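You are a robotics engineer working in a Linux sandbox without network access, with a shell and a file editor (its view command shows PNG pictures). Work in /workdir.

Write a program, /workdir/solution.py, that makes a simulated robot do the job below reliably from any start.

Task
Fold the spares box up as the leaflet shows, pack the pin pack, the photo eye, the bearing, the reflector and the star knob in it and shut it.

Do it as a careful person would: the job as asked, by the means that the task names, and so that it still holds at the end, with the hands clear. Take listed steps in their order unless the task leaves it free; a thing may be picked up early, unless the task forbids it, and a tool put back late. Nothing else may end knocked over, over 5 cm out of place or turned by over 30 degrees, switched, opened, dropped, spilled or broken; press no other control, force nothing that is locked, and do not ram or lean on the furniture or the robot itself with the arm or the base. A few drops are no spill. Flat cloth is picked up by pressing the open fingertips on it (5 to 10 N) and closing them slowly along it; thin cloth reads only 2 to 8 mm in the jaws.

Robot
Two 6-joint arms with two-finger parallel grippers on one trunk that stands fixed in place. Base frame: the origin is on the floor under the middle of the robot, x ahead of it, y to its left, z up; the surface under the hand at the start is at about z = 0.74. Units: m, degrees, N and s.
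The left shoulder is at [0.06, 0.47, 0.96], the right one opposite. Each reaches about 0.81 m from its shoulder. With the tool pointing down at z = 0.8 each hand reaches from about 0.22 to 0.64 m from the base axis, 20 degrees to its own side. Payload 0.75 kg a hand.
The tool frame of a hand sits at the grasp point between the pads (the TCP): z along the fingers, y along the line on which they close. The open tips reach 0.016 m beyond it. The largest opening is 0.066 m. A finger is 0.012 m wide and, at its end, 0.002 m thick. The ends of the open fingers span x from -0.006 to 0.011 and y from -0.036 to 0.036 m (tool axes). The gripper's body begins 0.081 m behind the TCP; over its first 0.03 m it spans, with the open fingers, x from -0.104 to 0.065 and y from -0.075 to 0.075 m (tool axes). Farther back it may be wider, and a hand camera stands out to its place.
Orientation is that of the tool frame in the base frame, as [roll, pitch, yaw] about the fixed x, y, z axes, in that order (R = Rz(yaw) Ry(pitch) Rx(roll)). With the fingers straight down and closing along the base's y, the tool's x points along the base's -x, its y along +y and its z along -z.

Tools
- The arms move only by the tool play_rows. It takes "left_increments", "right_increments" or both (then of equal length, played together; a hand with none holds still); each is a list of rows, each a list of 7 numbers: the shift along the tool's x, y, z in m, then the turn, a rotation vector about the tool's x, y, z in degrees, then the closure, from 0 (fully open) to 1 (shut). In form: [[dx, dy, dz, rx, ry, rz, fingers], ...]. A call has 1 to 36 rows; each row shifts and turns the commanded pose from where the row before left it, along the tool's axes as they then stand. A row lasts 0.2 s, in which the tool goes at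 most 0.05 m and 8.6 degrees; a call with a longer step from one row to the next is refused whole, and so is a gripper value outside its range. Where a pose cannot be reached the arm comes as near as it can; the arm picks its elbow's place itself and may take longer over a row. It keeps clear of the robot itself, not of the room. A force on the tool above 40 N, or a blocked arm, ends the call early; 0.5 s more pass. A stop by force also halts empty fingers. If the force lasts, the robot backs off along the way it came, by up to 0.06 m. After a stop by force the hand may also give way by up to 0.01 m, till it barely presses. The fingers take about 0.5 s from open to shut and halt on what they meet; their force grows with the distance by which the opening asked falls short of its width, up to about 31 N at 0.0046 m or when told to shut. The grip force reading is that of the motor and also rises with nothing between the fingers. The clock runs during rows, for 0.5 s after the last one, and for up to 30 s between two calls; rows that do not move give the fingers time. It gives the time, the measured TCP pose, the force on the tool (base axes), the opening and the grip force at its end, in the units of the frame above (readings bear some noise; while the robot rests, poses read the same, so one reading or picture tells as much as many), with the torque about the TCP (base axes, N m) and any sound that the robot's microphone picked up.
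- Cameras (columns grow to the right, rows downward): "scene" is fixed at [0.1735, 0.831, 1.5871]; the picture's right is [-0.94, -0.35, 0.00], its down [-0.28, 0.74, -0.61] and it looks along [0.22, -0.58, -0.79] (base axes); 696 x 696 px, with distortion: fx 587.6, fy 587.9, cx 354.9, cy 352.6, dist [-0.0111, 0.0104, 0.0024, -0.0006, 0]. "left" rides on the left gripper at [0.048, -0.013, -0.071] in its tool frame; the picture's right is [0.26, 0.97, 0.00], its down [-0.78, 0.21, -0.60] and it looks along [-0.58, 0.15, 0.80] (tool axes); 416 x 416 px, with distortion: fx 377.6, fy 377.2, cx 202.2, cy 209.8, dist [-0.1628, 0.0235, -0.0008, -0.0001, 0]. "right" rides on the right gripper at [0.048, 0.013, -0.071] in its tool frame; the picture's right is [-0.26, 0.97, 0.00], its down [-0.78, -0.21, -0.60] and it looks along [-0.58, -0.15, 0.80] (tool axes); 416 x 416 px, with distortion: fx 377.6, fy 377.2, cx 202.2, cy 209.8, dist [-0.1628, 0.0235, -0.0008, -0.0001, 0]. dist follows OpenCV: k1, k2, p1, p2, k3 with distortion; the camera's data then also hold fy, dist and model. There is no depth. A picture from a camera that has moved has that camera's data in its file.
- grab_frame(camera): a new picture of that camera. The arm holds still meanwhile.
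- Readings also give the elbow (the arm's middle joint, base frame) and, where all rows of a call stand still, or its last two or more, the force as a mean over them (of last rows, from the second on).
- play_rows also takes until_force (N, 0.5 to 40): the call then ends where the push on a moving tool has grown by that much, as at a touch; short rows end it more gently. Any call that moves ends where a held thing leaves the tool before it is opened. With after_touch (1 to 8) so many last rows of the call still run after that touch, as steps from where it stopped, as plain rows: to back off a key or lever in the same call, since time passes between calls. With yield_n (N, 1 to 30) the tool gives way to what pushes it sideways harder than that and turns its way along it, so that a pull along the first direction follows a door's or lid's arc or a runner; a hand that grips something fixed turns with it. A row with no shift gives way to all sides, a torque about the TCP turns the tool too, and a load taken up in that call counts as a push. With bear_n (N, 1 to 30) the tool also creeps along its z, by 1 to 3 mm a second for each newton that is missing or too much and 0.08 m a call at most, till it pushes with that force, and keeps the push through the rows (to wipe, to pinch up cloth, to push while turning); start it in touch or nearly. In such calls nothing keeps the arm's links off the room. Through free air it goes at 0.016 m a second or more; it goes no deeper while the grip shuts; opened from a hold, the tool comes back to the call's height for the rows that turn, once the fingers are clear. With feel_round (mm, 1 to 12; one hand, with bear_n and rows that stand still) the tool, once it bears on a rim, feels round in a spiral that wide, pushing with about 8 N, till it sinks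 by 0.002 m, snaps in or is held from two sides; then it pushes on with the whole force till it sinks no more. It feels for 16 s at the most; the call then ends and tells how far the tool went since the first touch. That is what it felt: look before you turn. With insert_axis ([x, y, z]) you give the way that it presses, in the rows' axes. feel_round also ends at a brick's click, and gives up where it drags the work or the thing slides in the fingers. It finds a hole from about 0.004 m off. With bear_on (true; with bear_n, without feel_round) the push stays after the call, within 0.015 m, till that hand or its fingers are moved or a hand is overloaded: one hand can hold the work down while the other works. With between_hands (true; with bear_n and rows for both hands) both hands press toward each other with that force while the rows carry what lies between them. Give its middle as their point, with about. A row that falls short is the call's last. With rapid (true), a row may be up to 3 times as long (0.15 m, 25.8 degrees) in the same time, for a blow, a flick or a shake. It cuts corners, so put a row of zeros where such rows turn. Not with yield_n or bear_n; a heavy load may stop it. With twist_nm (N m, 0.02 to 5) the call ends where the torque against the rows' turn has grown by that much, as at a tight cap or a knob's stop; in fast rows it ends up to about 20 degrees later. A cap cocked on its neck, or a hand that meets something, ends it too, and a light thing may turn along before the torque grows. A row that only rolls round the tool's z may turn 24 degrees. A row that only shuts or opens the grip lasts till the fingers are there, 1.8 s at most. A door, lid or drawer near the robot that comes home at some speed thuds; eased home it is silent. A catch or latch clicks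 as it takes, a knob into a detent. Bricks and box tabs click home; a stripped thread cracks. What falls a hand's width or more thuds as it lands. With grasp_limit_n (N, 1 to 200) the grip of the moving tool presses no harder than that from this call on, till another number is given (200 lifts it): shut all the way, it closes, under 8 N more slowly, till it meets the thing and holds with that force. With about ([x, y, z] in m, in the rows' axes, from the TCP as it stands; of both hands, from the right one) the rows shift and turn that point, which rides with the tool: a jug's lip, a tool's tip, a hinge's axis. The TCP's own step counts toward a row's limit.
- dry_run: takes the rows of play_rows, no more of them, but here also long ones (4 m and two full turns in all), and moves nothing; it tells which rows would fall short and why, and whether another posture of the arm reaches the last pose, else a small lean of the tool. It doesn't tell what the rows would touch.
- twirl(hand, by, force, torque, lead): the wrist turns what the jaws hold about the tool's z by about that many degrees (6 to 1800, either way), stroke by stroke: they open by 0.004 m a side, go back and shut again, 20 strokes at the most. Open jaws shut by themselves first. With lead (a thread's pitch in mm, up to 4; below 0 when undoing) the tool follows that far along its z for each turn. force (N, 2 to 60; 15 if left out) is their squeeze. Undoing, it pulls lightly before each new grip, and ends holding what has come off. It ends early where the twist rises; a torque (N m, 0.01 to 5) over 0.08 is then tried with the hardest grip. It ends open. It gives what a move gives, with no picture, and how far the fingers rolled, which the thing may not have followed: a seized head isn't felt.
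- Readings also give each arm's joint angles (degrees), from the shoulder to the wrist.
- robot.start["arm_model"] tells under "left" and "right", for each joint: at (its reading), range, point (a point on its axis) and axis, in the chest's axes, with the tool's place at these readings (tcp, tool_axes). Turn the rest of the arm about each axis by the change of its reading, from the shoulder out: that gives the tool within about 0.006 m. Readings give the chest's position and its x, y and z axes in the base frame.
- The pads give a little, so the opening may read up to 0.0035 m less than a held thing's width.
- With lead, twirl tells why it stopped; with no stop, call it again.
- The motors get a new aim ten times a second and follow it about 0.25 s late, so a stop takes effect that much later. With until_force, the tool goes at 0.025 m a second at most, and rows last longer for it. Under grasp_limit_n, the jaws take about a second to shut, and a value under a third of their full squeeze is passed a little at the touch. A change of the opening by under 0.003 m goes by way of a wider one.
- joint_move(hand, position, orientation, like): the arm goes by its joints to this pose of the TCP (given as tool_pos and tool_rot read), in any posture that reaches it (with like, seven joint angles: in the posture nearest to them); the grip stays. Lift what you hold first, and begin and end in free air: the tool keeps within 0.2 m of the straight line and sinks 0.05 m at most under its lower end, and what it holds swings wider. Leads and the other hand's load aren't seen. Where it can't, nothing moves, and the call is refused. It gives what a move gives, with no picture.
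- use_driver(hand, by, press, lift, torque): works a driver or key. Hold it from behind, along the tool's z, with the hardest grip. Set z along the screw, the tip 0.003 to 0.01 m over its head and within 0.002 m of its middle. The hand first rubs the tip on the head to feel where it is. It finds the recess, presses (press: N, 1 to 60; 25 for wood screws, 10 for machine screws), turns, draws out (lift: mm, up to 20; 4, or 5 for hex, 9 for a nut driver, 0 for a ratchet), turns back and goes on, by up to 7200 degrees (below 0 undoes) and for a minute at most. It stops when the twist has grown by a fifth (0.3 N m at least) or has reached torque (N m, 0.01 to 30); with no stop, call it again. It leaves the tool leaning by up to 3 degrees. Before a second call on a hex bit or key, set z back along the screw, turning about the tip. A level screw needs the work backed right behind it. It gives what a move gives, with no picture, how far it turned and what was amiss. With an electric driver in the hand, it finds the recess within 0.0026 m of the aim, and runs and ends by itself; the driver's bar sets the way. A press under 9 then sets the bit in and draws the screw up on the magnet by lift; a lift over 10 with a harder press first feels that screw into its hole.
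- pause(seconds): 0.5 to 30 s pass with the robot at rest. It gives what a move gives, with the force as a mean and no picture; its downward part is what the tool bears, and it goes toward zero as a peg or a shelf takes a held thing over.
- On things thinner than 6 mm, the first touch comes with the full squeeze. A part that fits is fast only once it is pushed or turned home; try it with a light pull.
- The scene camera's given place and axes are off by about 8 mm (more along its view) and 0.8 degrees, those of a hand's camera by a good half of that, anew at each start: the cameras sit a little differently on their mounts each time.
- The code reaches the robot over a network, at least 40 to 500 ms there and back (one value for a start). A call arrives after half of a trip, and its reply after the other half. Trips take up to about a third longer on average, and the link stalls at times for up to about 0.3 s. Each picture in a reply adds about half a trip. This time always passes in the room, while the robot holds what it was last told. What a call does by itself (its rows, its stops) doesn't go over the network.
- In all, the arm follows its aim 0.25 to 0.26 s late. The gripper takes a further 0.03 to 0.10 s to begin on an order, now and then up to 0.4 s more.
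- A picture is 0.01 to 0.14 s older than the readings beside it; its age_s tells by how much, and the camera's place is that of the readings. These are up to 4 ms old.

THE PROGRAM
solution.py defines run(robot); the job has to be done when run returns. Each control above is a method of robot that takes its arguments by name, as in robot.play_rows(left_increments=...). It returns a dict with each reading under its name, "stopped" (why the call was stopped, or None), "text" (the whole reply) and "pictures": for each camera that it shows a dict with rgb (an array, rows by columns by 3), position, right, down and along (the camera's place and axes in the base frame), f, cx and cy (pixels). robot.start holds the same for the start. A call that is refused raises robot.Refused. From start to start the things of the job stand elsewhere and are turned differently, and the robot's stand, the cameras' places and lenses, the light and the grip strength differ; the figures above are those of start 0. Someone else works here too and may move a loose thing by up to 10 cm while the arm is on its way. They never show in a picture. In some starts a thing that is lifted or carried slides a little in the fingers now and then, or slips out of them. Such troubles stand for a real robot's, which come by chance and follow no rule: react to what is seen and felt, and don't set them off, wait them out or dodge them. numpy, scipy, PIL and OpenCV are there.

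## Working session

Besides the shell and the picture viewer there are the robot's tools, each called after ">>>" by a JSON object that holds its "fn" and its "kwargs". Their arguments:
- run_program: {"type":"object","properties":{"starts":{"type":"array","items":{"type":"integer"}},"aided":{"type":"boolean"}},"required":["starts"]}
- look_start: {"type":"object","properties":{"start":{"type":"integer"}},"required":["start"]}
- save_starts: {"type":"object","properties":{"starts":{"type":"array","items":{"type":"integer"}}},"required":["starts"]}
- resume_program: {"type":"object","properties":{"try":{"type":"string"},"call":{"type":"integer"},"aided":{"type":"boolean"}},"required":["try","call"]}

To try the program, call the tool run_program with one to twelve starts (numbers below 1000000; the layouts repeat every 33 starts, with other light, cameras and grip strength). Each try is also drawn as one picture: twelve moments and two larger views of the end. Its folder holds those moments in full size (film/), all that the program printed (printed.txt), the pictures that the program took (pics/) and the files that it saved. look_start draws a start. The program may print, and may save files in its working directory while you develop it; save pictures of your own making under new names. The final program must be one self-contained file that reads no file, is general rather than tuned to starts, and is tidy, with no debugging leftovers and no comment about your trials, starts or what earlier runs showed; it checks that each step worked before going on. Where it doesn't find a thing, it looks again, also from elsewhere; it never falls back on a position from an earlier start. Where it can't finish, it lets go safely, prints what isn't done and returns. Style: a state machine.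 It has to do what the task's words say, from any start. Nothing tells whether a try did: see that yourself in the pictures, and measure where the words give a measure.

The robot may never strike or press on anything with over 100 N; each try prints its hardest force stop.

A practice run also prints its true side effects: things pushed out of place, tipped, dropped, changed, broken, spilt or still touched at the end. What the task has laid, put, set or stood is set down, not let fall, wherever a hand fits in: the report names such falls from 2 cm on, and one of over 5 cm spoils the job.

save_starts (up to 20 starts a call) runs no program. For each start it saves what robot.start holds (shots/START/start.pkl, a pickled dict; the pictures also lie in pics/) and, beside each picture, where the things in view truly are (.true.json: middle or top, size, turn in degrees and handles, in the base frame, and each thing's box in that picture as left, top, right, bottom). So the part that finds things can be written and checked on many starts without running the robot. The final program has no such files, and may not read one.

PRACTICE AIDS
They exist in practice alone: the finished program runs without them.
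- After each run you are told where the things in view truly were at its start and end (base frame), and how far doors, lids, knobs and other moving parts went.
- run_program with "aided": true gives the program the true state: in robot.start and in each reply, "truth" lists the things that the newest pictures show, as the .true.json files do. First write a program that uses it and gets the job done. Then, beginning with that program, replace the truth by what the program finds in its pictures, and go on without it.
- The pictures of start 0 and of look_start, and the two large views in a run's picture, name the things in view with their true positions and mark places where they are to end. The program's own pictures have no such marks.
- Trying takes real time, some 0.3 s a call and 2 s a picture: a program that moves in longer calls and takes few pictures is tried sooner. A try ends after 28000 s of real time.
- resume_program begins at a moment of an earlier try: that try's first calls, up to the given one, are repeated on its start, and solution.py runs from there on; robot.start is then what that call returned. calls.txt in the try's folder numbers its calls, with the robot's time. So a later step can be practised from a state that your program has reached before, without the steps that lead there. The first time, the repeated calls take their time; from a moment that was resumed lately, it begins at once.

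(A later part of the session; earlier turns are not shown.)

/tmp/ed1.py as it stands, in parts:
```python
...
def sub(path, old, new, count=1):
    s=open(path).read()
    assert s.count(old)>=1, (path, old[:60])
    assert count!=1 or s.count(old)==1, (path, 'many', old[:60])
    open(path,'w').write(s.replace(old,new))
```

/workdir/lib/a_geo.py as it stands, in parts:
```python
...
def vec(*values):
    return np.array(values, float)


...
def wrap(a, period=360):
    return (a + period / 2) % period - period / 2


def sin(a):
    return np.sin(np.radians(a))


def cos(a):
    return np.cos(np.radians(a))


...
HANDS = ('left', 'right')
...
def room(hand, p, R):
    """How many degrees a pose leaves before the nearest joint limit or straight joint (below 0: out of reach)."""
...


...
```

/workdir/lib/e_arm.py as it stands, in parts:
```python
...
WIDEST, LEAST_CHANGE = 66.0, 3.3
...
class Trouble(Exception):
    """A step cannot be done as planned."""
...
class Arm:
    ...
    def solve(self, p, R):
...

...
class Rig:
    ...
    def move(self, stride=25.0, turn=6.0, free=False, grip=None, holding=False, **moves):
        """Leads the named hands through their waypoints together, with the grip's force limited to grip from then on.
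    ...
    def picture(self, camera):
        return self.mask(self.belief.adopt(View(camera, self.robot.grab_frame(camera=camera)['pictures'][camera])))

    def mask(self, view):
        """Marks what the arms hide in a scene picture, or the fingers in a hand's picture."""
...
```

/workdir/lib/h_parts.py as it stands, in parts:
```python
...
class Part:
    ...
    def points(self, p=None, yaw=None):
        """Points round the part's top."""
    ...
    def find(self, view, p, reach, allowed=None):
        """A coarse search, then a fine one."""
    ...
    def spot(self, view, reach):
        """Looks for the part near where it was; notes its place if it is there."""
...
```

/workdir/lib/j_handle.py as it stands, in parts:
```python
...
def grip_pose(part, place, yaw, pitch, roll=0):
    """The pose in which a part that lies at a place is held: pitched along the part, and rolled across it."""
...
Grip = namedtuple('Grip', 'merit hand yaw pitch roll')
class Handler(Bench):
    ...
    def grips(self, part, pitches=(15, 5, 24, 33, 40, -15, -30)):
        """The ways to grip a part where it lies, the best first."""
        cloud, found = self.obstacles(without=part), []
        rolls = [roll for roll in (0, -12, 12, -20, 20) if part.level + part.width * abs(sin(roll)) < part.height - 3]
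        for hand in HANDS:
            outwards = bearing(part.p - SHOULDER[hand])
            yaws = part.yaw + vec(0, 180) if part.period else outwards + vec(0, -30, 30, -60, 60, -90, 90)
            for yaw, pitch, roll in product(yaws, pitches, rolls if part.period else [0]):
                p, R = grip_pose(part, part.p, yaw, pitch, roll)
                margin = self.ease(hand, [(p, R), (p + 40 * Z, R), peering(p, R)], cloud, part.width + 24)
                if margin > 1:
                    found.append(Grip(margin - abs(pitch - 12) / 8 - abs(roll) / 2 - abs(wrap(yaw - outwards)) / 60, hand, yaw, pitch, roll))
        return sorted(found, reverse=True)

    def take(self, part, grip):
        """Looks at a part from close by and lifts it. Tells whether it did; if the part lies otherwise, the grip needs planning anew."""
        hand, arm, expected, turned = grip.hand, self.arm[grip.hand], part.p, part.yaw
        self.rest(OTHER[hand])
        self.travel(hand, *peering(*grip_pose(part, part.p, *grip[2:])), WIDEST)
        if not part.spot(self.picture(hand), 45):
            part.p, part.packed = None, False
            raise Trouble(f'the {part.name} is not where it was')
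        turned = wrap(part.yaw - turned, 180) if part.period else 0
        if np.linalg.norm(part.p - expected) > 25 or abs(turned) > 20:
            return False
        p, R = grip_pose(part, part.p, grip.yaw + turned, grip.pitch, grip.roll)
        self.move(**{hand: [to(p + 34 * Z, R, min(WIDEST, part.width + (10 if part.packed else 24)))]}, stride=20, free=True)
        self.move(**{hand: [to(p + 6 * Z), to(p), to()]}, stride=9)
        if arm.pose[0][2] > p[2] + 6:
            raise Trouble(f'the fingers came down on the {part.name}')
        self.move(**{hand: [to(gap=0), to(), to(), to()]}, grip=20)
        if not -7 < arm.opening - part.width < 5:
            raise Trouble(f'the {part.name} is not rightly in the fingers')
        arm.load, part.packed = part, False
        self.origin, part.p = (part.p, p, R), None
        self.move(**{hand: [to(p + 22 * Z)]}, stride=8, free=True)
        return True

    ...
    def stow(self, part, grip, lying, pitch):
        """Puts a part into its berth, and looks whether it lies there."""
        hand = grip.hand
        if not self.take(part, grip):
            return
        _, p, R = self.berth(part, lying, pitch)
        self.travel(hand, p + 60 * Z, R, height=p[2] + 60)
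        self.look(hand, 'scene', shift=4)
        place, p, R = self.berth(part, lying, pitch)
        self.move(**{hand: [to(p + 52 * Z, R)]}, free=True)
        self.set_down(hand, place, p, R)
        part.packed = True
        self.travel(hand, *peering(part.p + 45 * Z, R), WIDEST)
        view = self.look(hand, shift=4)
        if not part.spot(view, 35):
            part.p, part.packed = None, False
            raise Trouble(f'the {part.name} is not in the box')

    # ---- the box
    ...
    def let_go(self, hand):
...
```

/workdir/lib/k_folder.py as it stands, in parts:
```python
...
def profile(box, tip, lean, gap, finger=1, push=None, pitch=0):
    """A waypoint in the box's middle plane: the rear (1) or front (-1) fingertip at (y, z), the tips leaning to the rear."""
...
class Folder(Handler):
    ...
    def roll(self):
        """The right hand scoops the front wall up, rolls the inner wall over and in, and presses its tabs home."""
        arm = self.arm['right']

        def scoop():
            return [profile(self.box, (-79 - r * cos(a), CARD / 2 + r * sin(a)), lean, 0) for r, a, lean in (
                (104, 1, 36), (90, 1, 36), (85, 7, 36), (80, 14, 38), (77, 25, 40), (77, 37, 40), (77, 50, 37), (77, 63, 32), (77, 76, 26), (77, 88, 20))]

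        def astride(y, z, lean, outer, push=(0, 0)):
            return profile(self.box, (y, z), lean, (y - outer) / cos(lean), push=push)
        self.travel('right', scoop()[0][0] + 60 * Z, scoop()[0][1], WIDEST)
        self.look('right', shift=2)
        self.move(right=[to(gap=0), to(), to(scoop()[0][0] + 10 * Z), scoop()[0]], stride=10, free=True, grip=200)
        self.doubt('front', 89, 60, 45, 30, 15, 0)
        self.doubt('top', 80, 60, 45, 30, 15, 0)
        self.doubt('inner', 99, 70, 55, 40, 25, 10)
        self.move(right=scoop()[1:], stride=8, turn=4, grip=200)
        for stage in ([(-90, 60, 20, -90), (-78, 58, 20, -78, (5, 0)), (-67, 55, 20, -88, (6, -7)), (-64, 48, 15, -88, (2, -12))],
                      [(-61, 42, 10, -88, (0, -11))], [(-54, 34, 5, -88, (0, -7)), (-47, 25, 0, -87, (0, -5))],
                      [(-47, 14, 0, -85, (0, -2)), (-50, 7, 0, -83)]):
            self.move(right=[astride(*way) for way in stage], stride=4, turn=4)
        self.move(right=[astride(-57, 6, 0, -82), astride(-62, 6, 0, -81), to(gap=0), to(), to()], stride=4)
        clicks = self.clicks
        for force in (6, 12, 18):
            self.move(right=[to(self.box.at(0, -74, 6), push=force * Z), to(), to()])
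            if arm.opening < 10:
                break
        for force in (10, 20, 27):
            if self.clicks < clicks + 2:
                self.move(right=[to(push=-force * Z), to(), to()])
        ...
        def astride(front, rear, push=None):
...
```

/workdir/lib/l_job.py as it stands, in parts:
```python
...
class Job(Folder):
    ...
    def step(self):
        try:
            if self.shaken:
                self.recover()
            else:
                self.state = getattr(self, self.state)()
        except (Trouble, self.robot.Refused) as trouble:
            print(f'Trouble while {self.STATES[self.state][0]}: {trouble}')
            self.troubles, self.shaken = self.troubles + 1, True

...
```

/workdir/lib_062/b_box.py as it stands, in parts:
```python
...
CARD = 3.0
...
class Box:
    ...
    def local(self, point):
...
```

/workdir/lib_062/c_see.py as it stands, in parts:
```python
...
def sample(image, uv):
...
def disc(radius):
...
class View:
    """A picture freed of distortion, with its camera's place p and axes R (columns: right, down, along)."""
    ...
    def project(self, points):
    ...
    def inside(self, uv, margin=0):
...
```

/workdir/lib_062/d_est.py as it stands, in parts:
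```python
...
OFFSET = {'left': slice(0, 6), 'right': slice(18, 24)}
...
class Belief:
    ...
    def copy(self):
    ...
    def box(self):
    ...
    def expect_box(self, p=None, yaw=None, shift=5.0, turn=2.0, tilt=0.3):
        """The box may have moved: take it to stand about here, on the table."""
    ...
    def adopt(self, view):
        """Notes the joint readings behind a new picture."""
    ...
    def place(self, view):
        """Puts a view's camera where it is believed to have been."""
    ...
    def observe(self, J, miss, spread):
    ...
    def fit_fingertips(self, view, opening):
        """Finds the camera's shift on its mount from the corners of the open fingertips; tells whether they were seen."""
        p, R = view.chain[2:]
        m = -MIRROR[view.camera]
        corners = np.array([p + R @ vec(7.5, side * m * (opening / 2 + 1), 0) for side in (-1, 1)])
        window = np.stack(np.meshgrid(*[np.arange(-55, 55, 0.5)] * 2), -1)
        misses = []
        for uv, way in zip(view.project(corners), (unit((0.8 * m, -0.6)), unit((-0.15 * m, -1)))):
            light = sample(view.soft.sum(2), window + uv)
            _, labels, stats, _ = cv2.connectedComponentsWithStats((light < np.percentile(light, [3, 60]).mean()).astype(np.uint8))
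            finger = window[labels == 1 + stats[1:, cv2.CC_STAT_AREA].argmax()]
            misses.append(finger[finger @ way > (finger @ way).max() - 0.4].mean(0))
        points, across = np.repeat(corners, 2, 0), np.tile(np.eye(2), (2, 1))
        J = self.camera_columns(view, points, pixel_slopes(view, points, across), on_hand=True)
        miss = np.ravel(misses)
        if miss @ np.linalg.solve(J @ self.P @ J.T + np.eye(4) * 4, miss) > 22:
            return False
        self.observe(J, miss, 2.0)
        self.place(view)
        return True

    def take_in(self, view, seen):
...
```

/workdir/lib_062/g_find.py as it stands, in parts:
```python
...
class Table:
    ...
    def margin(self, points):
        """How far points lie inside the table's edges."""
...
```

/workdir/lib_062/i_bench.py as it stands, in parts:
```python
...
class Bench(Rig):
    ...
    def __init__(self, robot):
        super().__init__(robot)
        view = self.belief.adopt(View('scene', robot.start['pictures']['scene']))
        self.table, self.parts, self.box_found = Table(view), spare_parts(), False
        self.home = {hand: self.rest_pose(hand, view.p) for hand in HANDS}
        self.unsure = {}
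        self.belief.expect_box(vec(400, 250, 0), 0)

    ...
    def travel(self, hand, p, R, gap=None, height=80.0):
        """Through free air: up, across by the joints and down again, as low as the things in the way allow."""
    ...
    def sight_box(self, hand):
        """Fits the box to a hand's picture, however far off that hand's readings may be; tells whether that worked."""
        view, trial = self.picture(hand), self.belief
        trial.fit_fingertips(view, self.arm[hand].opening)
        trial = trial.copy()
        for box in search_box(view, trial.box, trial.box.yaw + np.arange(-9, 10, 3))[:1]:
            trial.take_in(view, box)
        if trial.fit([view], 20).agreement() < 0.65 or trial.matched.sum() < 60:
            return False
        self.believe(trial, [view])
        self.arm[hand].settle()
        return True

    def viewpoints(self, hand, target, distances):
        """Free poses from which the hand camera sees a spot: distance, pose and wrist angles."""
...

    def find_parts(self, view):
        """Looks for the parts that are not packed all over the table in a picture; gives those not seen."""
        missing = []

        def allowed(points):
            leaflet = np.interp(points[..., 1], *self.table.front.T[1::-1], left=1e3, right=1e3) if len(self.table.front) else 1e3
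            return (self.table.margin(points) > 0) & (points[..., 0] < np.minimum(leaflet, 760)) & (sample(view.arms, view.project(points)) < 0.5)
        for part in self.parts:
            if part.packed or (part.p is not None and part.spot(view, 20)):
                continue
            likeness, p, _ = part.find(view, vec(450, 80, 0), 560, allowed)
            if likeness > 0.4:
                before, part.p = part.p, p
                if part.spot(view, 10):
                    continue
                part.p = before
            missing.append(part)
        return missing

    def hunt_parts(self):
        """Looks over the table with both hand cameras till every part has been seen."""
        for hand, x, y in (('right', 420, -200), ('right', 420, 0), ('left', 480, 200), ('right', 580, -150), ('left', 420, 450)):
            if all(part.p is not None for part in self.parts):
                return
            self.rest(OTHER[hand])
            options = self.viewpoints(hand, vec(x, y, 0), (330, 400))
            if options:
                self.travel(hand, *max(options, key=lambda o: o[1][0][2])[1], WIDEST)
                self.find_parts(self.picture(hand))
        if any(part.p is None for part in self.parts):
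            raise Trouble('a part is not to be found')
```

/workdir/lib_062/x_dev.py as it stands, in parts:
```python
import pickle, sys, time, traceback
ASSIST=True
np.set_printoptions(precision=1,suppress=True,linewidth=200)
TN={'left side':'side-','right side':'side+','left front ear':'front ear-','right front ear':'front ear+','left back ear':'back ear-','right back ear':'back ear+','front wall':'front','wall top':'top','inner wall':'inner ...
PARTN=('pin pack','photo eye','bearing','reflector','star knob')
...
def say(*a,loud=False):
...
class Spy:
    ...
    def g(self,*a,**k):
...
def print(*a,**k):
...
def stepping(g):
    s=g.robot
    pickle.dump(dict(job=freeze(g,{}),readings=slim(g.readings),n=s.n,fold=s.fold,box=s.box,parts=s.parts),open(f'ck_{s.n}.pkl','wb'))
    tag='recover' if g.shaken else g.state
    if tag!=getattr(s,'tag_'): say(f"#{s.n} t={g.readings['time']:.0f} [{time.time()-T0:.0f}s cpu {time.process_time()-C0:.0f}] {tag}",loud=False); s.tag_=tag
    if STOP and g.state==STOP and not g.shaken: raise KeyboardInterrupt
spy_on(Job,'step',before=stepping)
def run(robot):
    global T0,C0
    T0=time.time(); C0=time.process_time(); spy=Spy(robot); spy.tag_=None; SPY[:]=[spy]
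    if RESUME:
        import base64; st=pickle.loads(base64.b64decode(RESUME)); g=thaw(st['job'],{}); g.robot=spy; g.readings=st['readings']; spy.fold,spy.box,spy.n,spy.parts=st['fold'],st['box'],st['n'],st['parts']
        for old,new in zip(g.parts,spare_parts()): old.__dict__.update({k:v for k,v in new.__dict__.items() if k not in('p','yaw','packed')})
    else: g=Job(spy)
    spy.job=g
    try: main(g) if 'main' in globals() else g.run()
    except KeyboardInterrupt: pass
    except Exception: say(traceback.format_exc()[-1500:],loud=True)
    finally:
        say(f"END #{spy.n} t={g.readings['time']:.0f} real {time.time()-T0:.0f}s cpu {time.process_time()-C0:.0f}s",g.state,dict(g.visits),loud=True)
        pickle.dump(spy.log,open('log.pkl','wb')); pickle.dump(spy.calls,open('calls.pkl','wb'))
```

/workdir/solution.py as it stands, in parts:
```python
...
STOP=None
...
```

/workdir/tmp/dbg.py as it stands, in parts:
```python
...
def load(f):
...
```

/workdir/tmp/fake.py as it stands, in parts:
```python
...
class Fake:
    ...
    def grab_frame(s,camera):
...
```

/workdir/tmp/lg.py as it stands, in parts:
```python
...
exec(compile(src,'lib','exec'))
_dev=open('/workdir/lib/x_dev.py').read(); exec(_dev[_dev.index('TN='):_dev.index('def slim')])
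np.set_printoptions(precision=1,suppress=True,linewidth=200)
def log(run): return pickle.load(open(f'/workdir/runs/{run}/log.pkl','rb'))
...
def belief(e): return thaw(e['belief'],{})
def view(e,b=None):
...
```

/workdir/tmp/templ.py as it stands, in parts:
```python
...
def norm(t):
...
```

View /workdir/tmp/m.png

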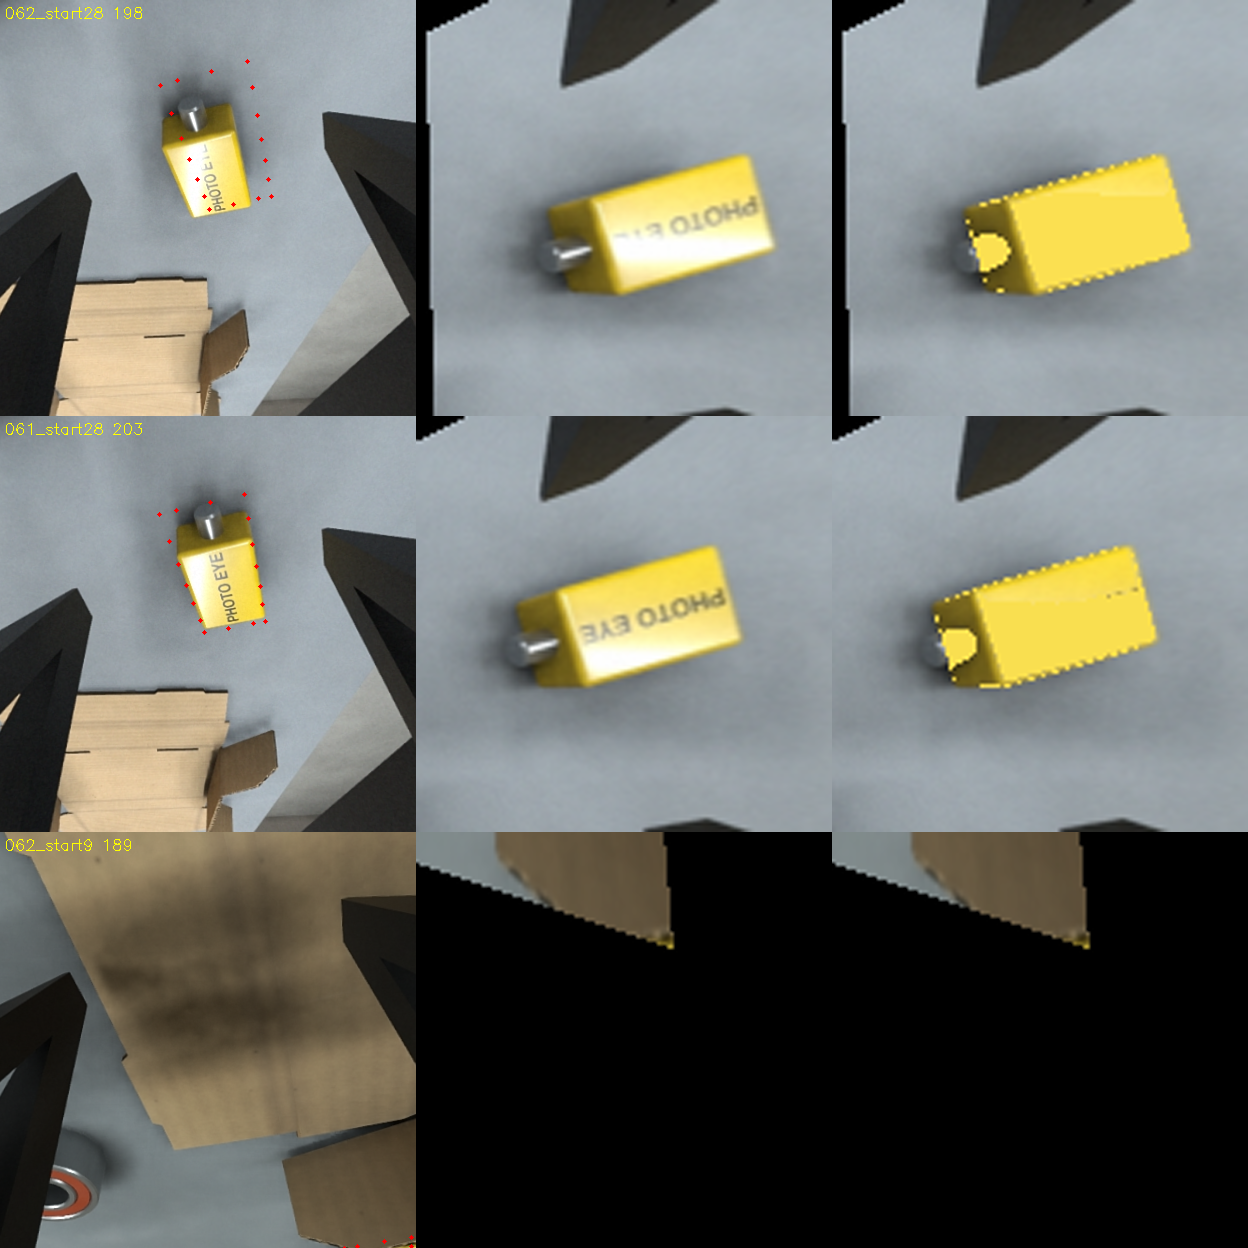

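```bash
cd /workdir; sed -n 55,90p runs/062_start28/log.txt | cut -c1-200; cat > /tmp/t.py <<'EOF'
exec(open('/workdir/tmp/lg.py').read())
for run in ('062_start28','061_start28'):
    for e in log(run):
        t=e['truth'].get('photo eye')
        if t and (e['n']<20 or 150<e['n']<212): b=belief(e); print(run,e['n'],e['cam'],t['centre'],t['yaw'],b.x[OFFSET['right']],np.array(e['last']['right_tool_pos'])*1000)
EOF
python /tmp/t.py
```

```text
  #140 look l 85/23 err[1.5 0.5] -0.1  
  #146 look l+s 551/54 err[ 2.1 -0.7] -0.0  
 #146 work side- 0 along0 pitch0 at [385.9 145.7] 0
  #148 look l 168/12 err[ 1.8 -0.4] 0.1  
  #150 look l 133/7 err[1.8 0.4] 0.0  
  #165 look l+s 568/31 err[ 2.4 -0.9] 0.0  ->side-=5
 #165 work side- 5 along0 pitch0 at [385.6 146.9] 0
  #167 look l 113/14 err[ 2.1 -0.1] 0.0  
  #175 look l+s 558/25 err[ 3.  -0.7] 0.2  ->side-=31
 #175 work side- 31 along0 pitch0 at [389.  144.7] 0
  #177 look l 152/15 err[ 3.1 -0.7] 0.1  
  #184 look l+s 494/27 err[ 3.5 -0.4] -0.1  ->side-=70
 #184 work side- 70 along0 pitch0 at [393.5 143.4] 0
  #186 look l 167/7 err[ 3.9 -1.4] -0.2  
  #195 look l+s 629/77 err[ 2.2 -0.8] -0.1 back ear-=-14(-26) ->side-=89 ->front ear-=-24 ->back ear-=-14
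#195 t=381 [714s cpu 35] fold_front_ears
 #195 take photo eye [ 321.2 -149.8] right [107.  15.   0.]
   spot photo eye r True [ 323.7 -149.2] err [ -4.7 -16.8] 0 z10 tilt0
#201 folding in the front ears: the photo eye is not rightly in the fingers
#201 t=399 [737s cpu 36] recover
  #205 look s 590/29 err[ 2.1 -0.8] -0.1 back ear-=-22(-26) 
   spot photo eye s False [ 323.7 -149.2] err [-19.7 -51.8] -3 z10 tilt0
#205 t=406 [751s cpu 37] fold_front_ears
 #205 take photo eye [ 323.7 -149.2] right [107.  15.   0.]
   spot photo eye r True [ 303.1 -192.9] err [ 0.9 -8.1] 5 z10 tilt0
 #207 take reflector [ 402.  -232.4] right [34. 15.  0.]
   spot reflector r True [ 407.3 -233. ] err [-1.3 -1. ] 0 z8 tilt0
 #218 carry from [394.9 142.8] 0 to [452.  -23.4]
  #221 look l 223/48 err[ 1.2 -1.1] -0.1 back ear-=-22(-26) 
  #227 look l+s 703/80 err[ 2.6 -0.9] -0.0 back ear-=-23(-26) 
 #227 work inner 0 along0 pitch-20 at [450.4 -24.1] 0
  #230 look r 108/8 err[ 0.8 -1.6] -0.2 back ear-=-23(-26) 
  #232 look r 85/12 err[ 0.1 -1.2] -0.2 back ear-=-23(-26) 
  #248 look r+s 470/30 err[ 2.  -0.4] -0.3 top=0(9) inner=12(3) ->inner=12
  #252 look l+s 597/53 err[ 3.  -0.5] 0.0 top=0(9) inner=12(3) 
 #254 sweep right front ear- 3
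062_start28 3 scene [0.325, -0.156, 0.75] -74.0 [0. 0. 0. 0. 0. 0.] [  62.7 -211.   979.6]
062_start28 5 left [0.325, -0.156, 0.75] -74.0 [0. 0. 0. 0. 0. 0.] [  61.7 -212.1  979. ]
062_start28 7 left [0.325, -0.156, 0.75] -74.0 [0. 0. 0. 0. 0. 0.] [  61.5 -212.4  978.8]
062_start28 9 left [0.325, -0.156, 0.75] -74.0 [0. 0. 0. 0. 0. 0.] [  61.5 -212.5  978.8]
062_start28 12 right [0.325, -0.156, 0.75] -74.0 [0. 0. 0. 0. 0. 0.] [328.7  39.9 864.6]
062_start28 14 right [0.325, -0.156, 0.75] -74.0 [ 0.6  0.2  0.1 -1.6 -0.1  1.1] [369.1   0.2 840.5]
062_start28 16 right [0.325, -0.156, 0.75] -74.0 [ 0.7  0.2 -0.1 -2.1 -0.3  1.2] [295.6  98.6 864.6]
062_start28 18 scene [0.325, -0.156, 0.75] -74.0 [ 0.7  0.3 -0.1 -2.1 -0.2  1.3] [  55.6 -211.6  978.1]
062_start28 164 left [0.325, -0.156, 0.75] -74.0 [ 0.8  0.3 -0.3 -2.  -0.3  1.6] [  55.6 -217.9  980.1]
062_start28 165 scene [0.325, -0.156, 0.75] -74.0 [ 0.8  0.3 -0.3 -2.  -0.3  1.6] [  55.6 -217.9  980.1]
062_start28 167 left [0.325, -0.156, 0.75] -74.0 [ 0.8  0.3 -0.3 -2.  -0.3  1.6] [  55.6 -217.9  980.1]
062_start28 174 left [0.325, -0.156, 0.75] -74.0 [ 0.8  0.3 -0.3 -2.  -0.3  1.6] [  55.5 -218.   980.3]
062_start28 175 scene [0.325, -0.156, 0.75] -74.0 [ 0.8  0.3 -0.3 -2.  -0.3  1.6] [  55.5 -218.   980.3]
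062_start28 177 left [0.325, -0.156, 0.75] -74.0 [ 0.8  0.3 -0.3 -2.  -0.3  1.6] [  55.4 -218.   980.3]
062_start28 183 left [0.325, -0.156, 0.75] -74.0 [ 0.8  0.3 -0.3 -2.  -0.3  1.6] [  55.4 -218.   980.4]
062_start28 184 scene [0.325, -0.156, 0.75] -74.0 [ 0.8  0.3 -0.3 -2.  -0.3  1.6] [  55.4 -218.   980.4]
062_start28 186 left [0.325, -0.156, 0.75] -74.0 [ 0.8  0.3 -0.3 -2.  -0.3  1.6] [  55.4 -218.   980.4]
062_start28 194 left [0.325, -0.156, 0.75] -74.0 [ 0.8  0.3 -0.3 -1.9 -0.3  1.6] [  55.3 -218.1  980.5]
062_start28 195 scene [0.325, -0.156, 0.75] -74.0 [ 0.8  0.3 -0.3 -1.9 -0.3  1.6] [  55.3 -218.1  980.5]
062_start28 198 right [0.319, -0.166, 0.75] -73.0 [ 0.8  0.3 -0.3 -1.9 -0.3  1.6] [ 335.2 -200.4  817.2]
062_start28 205 scene [0.304, -0.201, 0.75] -76.0 [ 0.8  0.3 -0.3 -1.9 -0.3  1.6] [  56.8 -214.8  979.4]
062_start28 207 right [0.304, -0.201, 0.75] -76.0 [ 0.8  0.3 -0.3 -1.9 -0.3  1.6] [ 338.5 -199.7  820. ]
062_start28 209 right [0.304, -0.201, 0.75] -76.0 [ 0.8  0.3 -0.3 -1.9 -0.3  1.6] [ 358.5 -262.1  812.2]
061_start28 3 scene [0.325, -0.156, 0.75] -74.0 [0. 0. 0. 0. 0. 0.] [  62.4 -211.1  979.8]
061_start28 5 left [0.325, -0.156, 0.75] -74.0 [0. 0. 0. 0. 0. 0.] [  62.1 -211.5  979.3]
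061_start28 7 left [0.325, -0.156, 0.75] -74.0 [0. 0. 0. 0. 0. 0.] [  61.9 -211.8  979.1]
061_start28 9 left [0.325, -0.156, 0.75] -74.0 [0. 0. 0. 0. 0. 0.] [  61.9 -212.1  979. ]
061_start28 12 right [0.325, -0.156, 0.75] -74.0 [0. 0. 0. 0. 0. 0.] [329.3  39.8 864.2]
061_start28 14 right [0.325, -0.156, 0.75] -74.0 [ 0.6  0.2  0.1 -1.7 -0.1  1.1] [368.8  -0.1 839.4]
061_start28 16 right [0.325, -0.156, 0.75] -74.0 [ 0.7  0.3 -0.2 -2.1 -0.1  1.3] [295.9  99.1 867.2]
061_start28 18 scene [0.325, -0.156, 0.75] -74.0 [ 0.7  0.3 -0.2 -2.  -0.1  1.3] [  55.1 -212.6  977.4]
061_start28 153 left [0.325, -0.156, 0.75] -74.0 [ 0.8  0.3 -0.3 -2.  -0.1  1.7] [  54.1 -215.8  983.3]
061_start28 154 scene [0.325, -0.156, 0.75] -74.0 [ 0.8  0.3 -0.3 -2.  -0.1  1.7] [  54.1 -215.8  983.3]
061_start28 156 left [0.325, -0.156, 0.75] -74.0 [ 0.8  0.3 -0.3 -2.  -0.1  1.7] [  54.1 -215.8  983.3]
061_start28 169 left [0.325, -0.156, 0.75] -74.0 [ 0.8  0.3 -0.3 -2.  -0.1  1.7] [  54.  -215.9  983.4]
061_start28 170 scene [0.325, -0.156, 0.75] -74.0 [ 0.8  0.3 -0.3 -2.  -0.1  1.7] [  54.  -215.9  983.4]
061_start28 172 left [0.325, -0.156, 0.75] -74.0 [ 0.8  0.3 -0.3 -2.  -0.1  1.7] [  54.  -215.9  983.5]
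061_start28 179 left [0.325, -0.156, 0.75] -74.0 [ 0.8  0.3 -0.3 -2.  -0.1  1.7] [  53.9 -215.9  983.5]
061_start28 180 scene [0.325, -0.156, 0.75] -74.0 [ 0.8  0.3 -0.3 -2.  -0.1  1.7] [  53.9 -215.9  983.5]
061_start28 182 left [0.325, -0.156, 0.75] -74.0 [ 0.8  0.3 -0.3 -2.  -0.1  1.7] [  53.9 -215.9  983.5]
061_start28 188 left [0.325, -0.156, 0.75] -74.0 [ 0.8  0.3 -0.3 -2.  -0.1  1.7] [  53.9 -215.9  983.6]
061_start28 189 scene [0.325, -0.156, 0.75] -74.0 [ 0.8  0.3 -0.3 -2.  -0.1  1.7] [  53.9 -215.9  983.6]
061_start28 191 left [0.325, -0.156, 0.75] -74.0 [ 0.8  0.3 -0.3 -2.  -0.1  1.7] [  53.9 -215.9  983.6]
061_start28 199 left [0.325, -0.156, 0.75] -74.0 [ 0.8  0.3 -0.3 -2.  -0.1  1.7] [  53.9 -215.9  983.6]
061_start28 200 scene [0.325, -0.156, 0.75] -74.0 [ 0.8  0.3 -0.3 -2.  -0.1  1.7] [  53.9 -215.9  983.6]
061_start28 203 right [0.325, -0.156, 0.75] -74.0 [ 0.8  0.3 -0.3 -2.  -0.1  1.7] [ 341.1 -196.   817. ]
061_start28 207 scene [0.325, -0.156, 0.75] -74.0 [ 0.8  0.3 -0.3 -2.  -0.1  1.7] [  58.4 -215.1  980. ]
061_start28 209 right [0.325, -0.156, 0.75] -74.0 [ 0.8  0.3 -0.3 -2.  -0.1  1.7] [ 353.4 -264.   813.6]
```

```bash
cd /workdir; cat > /tmp/e.py <<'EOF'
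exec(open('/tmp/ed1.py').read())
K='lib/k_folder.py'; L='lib/l_job.py'; J='lib/j_handle.py'; I='lib/i_bench.py'; H='lib/h_parts.py'; E='lib/e_arm.py'; A='lib/a_geo.py'
sub(E,'''        return self.mask(self.belief.adopt(View(camera, self.robot.grab_frame(camera=camera)['pictures'][camera])))
''','''        view = self.belief.adopt(View(camera, self.robot.grab_frame(camera=camera)['pictures'][camera]))
        if camera in HANDS and self.arm[camera].opening > WIDEST - 3:
            self.belief.fit_fingertips(view, self.arm[camera].opening)
        return self.mask(view)
''')
sub(I,'''        view, trial = self.picture(hand), self.belief
        trial.fit_fingertips(view, self.arm[hand].opening)
        trial = trial.copy()
''','''        view, trial = self.picture(hand), self.belief.copy()
''')
sub('lib/d_est.py','''from the corners of the open fingertips; tells whether they were seen."""''','''from the corners of the open fingertips, where they stand out."""''')
sub('lib/d_est.py','''        if miss @ np.linalg.solve(J @ self.P @ J.T + np.eye(4) * 4, miss) > 22:
            return False
        self.observe(J, miss, 2.0)
        self.place(view)
        return True
''','''        if miss @ np.linalg.solve(J @ self.P @ J.T + np.eye(4) * 6, miss) < 22:
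            self.observe(J, miss, 2.0)
            self.place(view)
''')
sub('lib/d_est.py','''            finger = window[labels == 1 + stats[1:, cv2.CC_STAT_AREA].argmax()]
''','''            if len(stats) < 2:
                return
            finger = window[labels == 1 + stats[1:, cv2.CC_STAT_AREA].argmax()]
''')
s=open(I).read(); a=s.index('    def find_parts'); b=s.index('    def hunt_parts')
open(I,'w').write(s[:a]+'''    def find_parts(self, view):
        """Looks all over the table in a picture for the parts that are neither packed nor out of its sight."""
        def in_sight(points):
            uv = view.project(points)
            return view.inside(uv, 8) & (sample(cv2.dilate(view.arms, disc(8)), uv) < 0.5)

        def allowed(points):
            leaflet = np.interp(points[..., 1], *self.table.front.T[1::-1], left=1e3, right=1e3) if len(self.table.front) else 1e3
            return (self.table.margin(points) > 0) & (points[..., 0] < np.minimum(leaflet, 760)) & in_sight(points)
        for part in self.parts:
            if part.packed or (part.p is not None and (not in_sight(part.points()).all() or part.spot(view, 20))):
                continue
            likeness, p, yaw = part.find(view, vec(450, 80, 0), 560, allowed)
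            if likeness > (0.5 if part.p is None else 0.6):
                part.p, part.yaw = p, yaw

'''+s[b:])
sub(J,'''        if not part.spot(self.picture(hand), 45):
            part.p, part.packed = None, False
            raise Trouble(f'the {part.name} is not where it was')
        turned = wrap(part.yaw - turned, 180) if part.period else 0
        if np.linalg.norm(part.p - expected) > 25 or abs(turned) > 20:
            return False
        p, R = grip_pose(part, part.p, grip.yaw + turned, grip.pitch, grip.roll)
''','''        if not part.spot(self.picture(hand), 45):
            self.seek(part, hand)
            return False
        turned = wrap(part.yaw - turned, 180) if part.period else 0
        p, R = grip_pose(part, part.p, grip.yaw + turned, grip.pitch, grip.roll)
        if np.linalg.norm(part.p - expected) > 25 or abs(turned) > 20 or min(room(hand, p + up * Z, R) for up in (0, 34)) < 0.5:
            return False
''')
sub(I,'''    def hunt_parts(self):
''','''    def seek(self, part, hand):
        """Looks for a part from farther off, all round where it was."""
        for _, pose, _ in sorted(self.viewpoints(hand, part.p, (260, 330)), key=lambda option: -option[1][0][2])[:4:3]:
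            self.travel(hand, *pose, WIDEST)
            if part.spot(self.picture(hand), 130):
                part.packed = part.packed and np.abs(self.box.local(part.p)).max() < 85
                return
        part.p, part.packed = None, False
        raise Trouble(f'the {part.name} is not where it was')

    def hunt_parts(self):
''')
sub(J,'''        if not part.spot(view, 35):
            part.p, part.packed = None, False
            raise Trouble(f'the {part.name} is not in the box')
''','''        if not part.spot(view, 35):
            self.seek(part, hand)
''')
sub(J,'''        """The ways to grip a part where it lies, the best first."""
''','''        """The ways to grip a part where it lies, the best first; after repeated trouble tighter ones count too."""
''')
sub(J,"""                if margin > 1:
                    found.append(Grip(margin - abs(pitch - 12) / 8 -""","""                if margin > 1 - 3 * min(self.stuck, 3):
                    found.append(Grip(margin - abs(pitch - 12) / (8 if part.period else 3) -""")
sub(I,"        self.unsure = {}\n        self.belief.expect_box(vec(400","        self.unsure, self.stuck = {}, 0\n        self.belief.expect_box(vec(400")
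sub(L,'''                self.state = getattr(self, self.state)()
''','''                self.state, self.stuck = getattr(self, self.state)(), 0
''')
sub(L,"self.troubles, self.shaken = self.troubles + 1, True","self.troubles, self.stuck, self.shaken = self.troubles + 1, self.stuck + 1, True")
# G
sub(K,'''        for stage in ([(-90, 60, 20, -90), (-78, 58, 20, -78, (5, 0)), (-67, 55, 20, -88, (6, -7)), (-64, 48, 15, -88, (2, -12))],
                      [(-61, 42, 10, -88, (0, -11))], [(-54, 34, 5, -88, (0, -7)), (-47, 25, 0, -87, (0, -5))],
                      [(-47, 14, 0, -85, (0, -2)), (-50, 7, 0, -83)]):
            self.move(right=[astride(*way) for way in stage], stride=4, turn=4)
''','''        for stage in ([(-90, 60, 20, -90), (-78, 58, 20, -78, (5, 0)), (-67, 55, 20, -94, (6, -7)), (-64, 48, 15, -94, (2, -12))],
                      [(-61, 42, 10, -88, (0, -11))], [(-54, 34, 5, -88, (0, -7)), (-47, 25, 0, -87, (0, -5))],
                      [(-47, 14, 0, -85, (0, -2)), (-50, 7, 0, -83)]):
            self.move(right=[astride(*way) for way in stage], stride=4, turn=4)
            if stage[-1][1] == 42 and arm.pose[0][2] + arm.opening / 2 * sin(10) > 46:
                raise Trouble('the inner wall does not go down')
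''')
EOF
python /tmp/e.py; python tmp/calls.py 062_start0 312 330 right | cut -c1-190; grep -n "roll" runs/062_*/log.txt | head -20
```

```text
#312 t=705 roll   r 8 cmd [  -0.  -183.     3.3] is [   3.8 -182.5    4.7] rot [-0.  -0.2 -0.2] gap 0/0.0 sq24 push [0. 0. 0.] F [-5.5 -3.4  3.4] T [1. 1. 0.] | 
#313 t=710 roll   r 23 cmd [ -0.  -81.7  78.5] is [ -2.5 -81.1  77.4] rot [-0.   0.4  0.1] gap 0/0.0 sq24 push [0. 0. 0.] F [-6.  -6.7  1.5] T [ 1. -0.  1.] | 
#314 t=714 roll   r 14 cmd [ -0.  -76.   44.8] is [-13.1 -82.5  28.6] rot [-1.4  1.8  0.5] gap 25/24.8 sq0 push [ -0.   2. -12.] F [-6.  -6.4  3.1] T [ 1. -2.  0.] | 
#315 t=715 roll   r 2 cmd [  0.  -74.5  39.6] is [-10.1 -85.2  22.7] rot [-1.8  1.9 -0. ] gap 27/24.8 sq0 push [  0.  -0. -11.] F [-6.6 -7.6  2.1] T [ 0. -0.  1.] | 
#316 t=717 roll   r 5 cmd [  0. -67.  25.] is [ -5.9 -71.8  16.9] rot [-0.7  1.2 -0.2] gap 40/39.8 sq0 push [ 0. -0. -5.] F [-7.  -9.1  2.4] T [ 1. -0.  0.] | 
#317 t=719 roll   r 5 cmd [ -0.  -66.5   7. ] is [ -2.3 -67.2   5.5] rot [-0.1  0.3 -0.2] gap 33/32.8 sq0 push [0. 0. 0.] F [-0.5 -0.7  3.2] T [-0.  1. -1.] | 
#318 t=720 roll   r 5 cmd [  0.  -71.5   6. ] is [ -2.5 -72.2   4.5] rot [-0.4  0.4 -0.2] gap 0/0.0 sq24 push [0. 0. 0.] F [ 7.5 10.3 -5.1] T [ 0.  0. -1.] | 
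#319 t=722 roll   r 4 cmd [ -0. -74.   6.] is [ -0.1 -69.5  11.3] rot [ 0.5 -0.3 -0.2] gap 0/0.0 sq24 push [ 0. -0.  6.] F [ 5.3  6.3 -5. ] T [ 0. -1. -0.] | 
#320 t=724 roll   r 6 cmd [ -0. -74.   6.] is [ -4.8 -75.8   0.4] rot [-0.5  0.7 -0.1] gap 0/0.0 sq25 push [ -0.   0. -10.] F [2.1 3.  9. ] T [-0.  1. -0.] | 
#321 t=726 roll   r 5 cmd [ -0. -74.   6.] is [ -4.7 -75.8   0.3] rot [-0.3  0.7 -0.1] gap 0/0.0 sq25 push [ -0.   0. -20.] F [-0.2  0.1 17.8] T [ 1. -1. -0.] | 
#322 t=727 roll   r 4 cmd [ -0. -74.   6.] is [ -4.7 -75.8   0.2] rot [-0.3  0.7 -0.1] gap 0/0.0 sq24 push [ -0.   0. -27.] F [ 0.8  1.  23.6] T [-0.  1. -1.] | 
#323 t=733 roll   r 24 cmd [ -57.9 -118.5  110.5] is [ -61.  -117.9  109.6] rot [ 0.   0.4 -0.2] gap 66/66.0 sq0 push [0. 0. 0.] F [ 6.5  8.1 -2.3] T [-1.  0. -1.] | 
#326 t=742 travel   r 11 cmd [   0.  -182.8   63.3] is [   1.7 -183.7   64.5] rot [-0.3 -0.2  0.2] gap 66/66.0 sq0 push [0. 0. 0.] F [0.4 1.5 3.5] T [-0.  1.  0.] | 
#328 t=745 roll   r 9 cmd [   0.  -183.     3.3] is [   1.6 -181.7    4.1] rot [ 0.3 -0.1 -0. ] gap 0/0.0 sq22 push [0. 0. 0.] F [-5.6 -0.9  4.5] T [-1. -0. -1.] | 
#329 t=750 roll   r 23 cmd [ -0.  -81.7  78.5] is [ -2.6 -82.2  76.8] rot [-0.2  0.2  0.2] gap 0/0.0 sq22 push [0. 0. 0.] F [-5.5 -7.3  0.6] T [ 1. -1.  0.] | 
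#330 t=754 roll   r 14 cmd [  0.  -76.   44.8] is [-13.9 -82.6  27.5] rot [-1.4  2.   0.5] gap 25/25.0 sq0 push [  0.   2. -12.] F [-6.5 -6.5  2.4] T [ 1. -1.  0.] | 
runs/062_start0/log.txt:83:#250 t=545 [881s cpu 29] roll_front
runs/062_start0/log.txt:84: #250 roll
runs/062_start0/log.txt:87:#258 rolling the front wall in: stopped in row 3 (right hand): the force on the tool passed its limit at 40 N (the 
runs/062_start0/log.txt:93:#265 t=586 [957s cpu 32] roll_front
runs/062_start0/log.txt:95: #270 roll
runs/062_start0/log.txt:99: #288 roll
runs/062_start0/log.txt:103:#296 rolling the front wall in: stopped in row 3 (right hand): the force on the tool passed its limit at 40 N (the 
runs/062_start0/log.txt:109:#303 t=683 [1143s cpu 41] roll_front
runs/062_start0/log.txt:111: #308 roll
runs/062_start0/log.txt:116: #325 roll
runs/062_start0/log.txt:120: #341 roll
runs/062_start0/log.txt:124:#357 Not done: rolling the front wall in, creasing the wings and the flap, folding in the back ears, raising the ba
runs/062_start0/log.txt:125:END #363 t=837 real 1434s cpu 60s roll_front {'survey': 1, 'calibrate': 2, 'make_room': 1, 'fold_sides': 11, 'fold_front_ears': 9, 'roll_front': 7}
runs/062_start21/log.txt:150:#283 Not done: folding in the front ears, rolling the front wall in, creasing the wings and the flap, folding in th
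runs/062_start23/log.txt:169:#430 Not done: folding in the front ears, rolling the front wall in, creasing the wings and the flap, folding in th
runs/062_start27/log.txt:184:#437 Not done: folding in the front ears, rolling the front wall in, creasing the wings and the flap, folding in th
runs/062_start28/log.txt:181:#478 Not done: folding in the front ears, rolling the front wall in, creasing the wings and the flap, folding in th
runs/062_start7/log.txt:226:#344 Not done: folding in the front ears, rolling the front wall in, creasing the wings and the flap, folding in th
runs/062_start9/log.txt:166:#425 Not done: folding in the front ears, rolling the front wall in, creasing the wings and the flap, folding in th
```

```bash
cd /workdir; cat > /tmp/e.py <<'EOF'
exec(open('/tmp/ed1.py').read())
K='lib/k_folder.py'; L='lib/l_job.py'; J='lib/j_handle.py'; I='lib/i_bench.py'; H='lib/h_parts.py'; E='lib/e_arm.py'; A='lib/a_geo.py'; X='lib/x_dev.py'
sub(K,'''        arm = self.arm['right']

        def scoop():
            return [profile(self.box, (-79 - r * cos(a), CARD / 2 + r * sin(a)), lean, 0) for r, a, lean in (
                (104, 1, 36), (90, 1, 36), (85, 7, 36), (80, 14, 38), (77, 25, 40), (77, 37, 40), (77, 50, 37), (77, 63, 32), (77, 76, 26), (77, 88, 20))]
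''','''        arm = self.arm['right']
        from_flat = ((104, 1, 36), (90, 1, 36), (85, 7, 36), (80, 14, 38), (77, 25, 40), (77, 37, 40), (77, 50, 37), (77, 63, 32), (77, 76, 26), (77, 88, 20))
        from_half_way = ((104, 5, 42), (42, 16, 42), (38, 40, 42), (38, 65, 40), (38, 86, 35), (58, 86, 22))
        arc = from_flat if self.box.fold['front'] < 22 else from_half_way

        def scoop():
            return [profile(self.box, (-79 - r * cos(a), CARD / 2 + r * sin(a)), lean, 0) for r, a, lean in arc]
''')
sub(X,'''    if STOP and g.state==STOP''','''    if not g.shaken and g.visits[g.state]>=LIMIT.get(g.state,99) and g.state in SKIP:
        say(f'#{s.n} SKIP {g.state}',loud=True); g.state=list(g.STATES)[list(g.STATES).index(g.state)+1]
        for h in HANDS: g.let_go(h)
    if STOP and g.state==STOP''')
sub(X,"ASSIST=True\n","ASSIST=True\nLIMIT={'roll_front':3,'crease_lid':20,'fold_back_ears':6,'raise_back':6,'pack':14}; SKIP=set(LIMIT)\n")
sub(X,"    spy.job=g\n","    spy.job=g\n    import os; say('cwd',os.getcwd(),sys.argv)\n    if 'variant' in globals(): say('variant',variant(g),loud=True)\n")
EOF
python /tmp/e.py; ./mk; time tmp/fall
```

```text
0 rows 3142 pics 128 shifts 4 carry 1 drag 0 END #604 t=628 
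1 rows 3128 pics 129 shifts 5 carry 1 drag 0 END #611 t=626 
2 rows 3113 pics 131 shifts 4 carry 2 drag 0 END #611 t=623 
3 rows 2881 pics 127 shifts 3 carry 1 drag 0 END #589 t=576 
4 rows 2970 pics 127 shifts 3 carry 1 drag 0 END #589 t=594 
5 rows 3101 pics 128 shifts 4 carry 1 drag 0 END #600 t=620 
6 rows 2955 pics 129 shifts 2 carry 2 drag 0 END #586 t=591 
7 rows 3031 pics 129 shifts 5 carry 1 drag 0 END #611 t=606 
8 rows 3342 pics 128 shifts 4 carry 1 drag 0 END #614 t=668 
9 rows 2914 pics 127 shifts 3 carry 1 drag 0 END #589 t=583 
10 rows 2907 pics 128 shifts 4 carry 1 drag 0 END #598 t=581 
11 rows 3045 pics 130 shifts 3 carry 2 drag 0 END #596 t=609 
12 rows 2999 pics 130 shifts 3 carry 2 drag 0 END #600 t=600 
13 rows 2976 pics 128 shifts 4 carry 1 drag 0 END #599 t=595 
14 rows 3098 pics 128 shifts 4 carry 1 drag 0 END #601 t=620 
15 rows 3055 pics 131 shifts 4 carry 2 drag 0 END #608 t=611 
16 rows 2906 pics 128 shifts 4 carry 1 drag 0 END #599 t=581 
17 rows 3249 pics 129 shifts 5 carry 1 drag 0 END #613 t=650 
18 rows 3031 pics 128 shifts 4 carry 1 drag 0 END #602 t=606 
19 rows 2970 pics 129 shifts 5 carry 1 drag 0 END #609 t=594 
20 rows 2956 pics 127 shifts 3 carry 1 drag 0 END #589 t=591 
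21 rows 2860 pics 127 shifts 3 carry 1 drag 0 END #588 t=572 
22 rows 2912 pics 128 shifts 4 carry 1 drag 0 END #599 t=582 
23 rows 2807 pics 128 shifts 2 carry 1 drag 1 END #581 t=561 
24 rows 2892 pics 128 shifts 4 carry 1 drag 0 END #599 t=578 
25 rows 3103 pics 132 shifts 5 carry 2 drag 0 END #619 t=621 
26 rows 2855 pics 130 shifts 3 carry 2 drag 0 END #596 t=571 
27 rows 3196 pics 130 shifts 6 carry 1 drag 0 END #623 t=639 
28 rows 2904 pics 127 shifts 3 carry 1 drag 0 END #587 t=581 
29 rows 3227 pics 128 shifts 4 carry 1 drag 0 END #610 t=645 
30 rows 3006 pics 132 shifts 5 carry 2 drag 0 END #618 t=601 
31 rows 2929 pics 128 shifts 4 carry 1 drag 0 END #599 t=586 
32 rows 3113 pics 129 shifts 5 carry 1 drag 0 END #612 t=623 
real	1m53.788s
user	3m25.671s
sys	0m1.546s
```

```bash
cd /workdir; cat > dev/v1.py <<'EOF'

MOST_TROUBLES=9
def variant(g):
    global EAR_PEAK
    k=int(abs(g.robot.start['right_tool_pos'][0])*1e4)%2
    EAR_PEAK=(126,142)[k]
    return EAR_PEAK
EOF
./mk -e dev/v1.py; python - <<'EOF'
import pickle
for n in range(33):
    s=pickle.load(open(f'/workdir/shots/{n}/start.pkl','rb')); print(n,int(abs(s['right_tool_pos'][0])*1e4)%2,end='; ')
EOF
```

```text
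0 1; 1 0; 2 0; 3 1; 4 0; 5 0; 6 0; 7 0; 8 1; 9 1; 10 0; 11 1; 12 1; 13 1; 14 0; 15 0; 16 1; 17 0; 18 1; 19 0; 20 0; 21 1; 22 0; 23 0; 24 0; 25 0; 26 1; 27 0; 28 1; 29 1; 30 0; 31 0; 32 1; 
```

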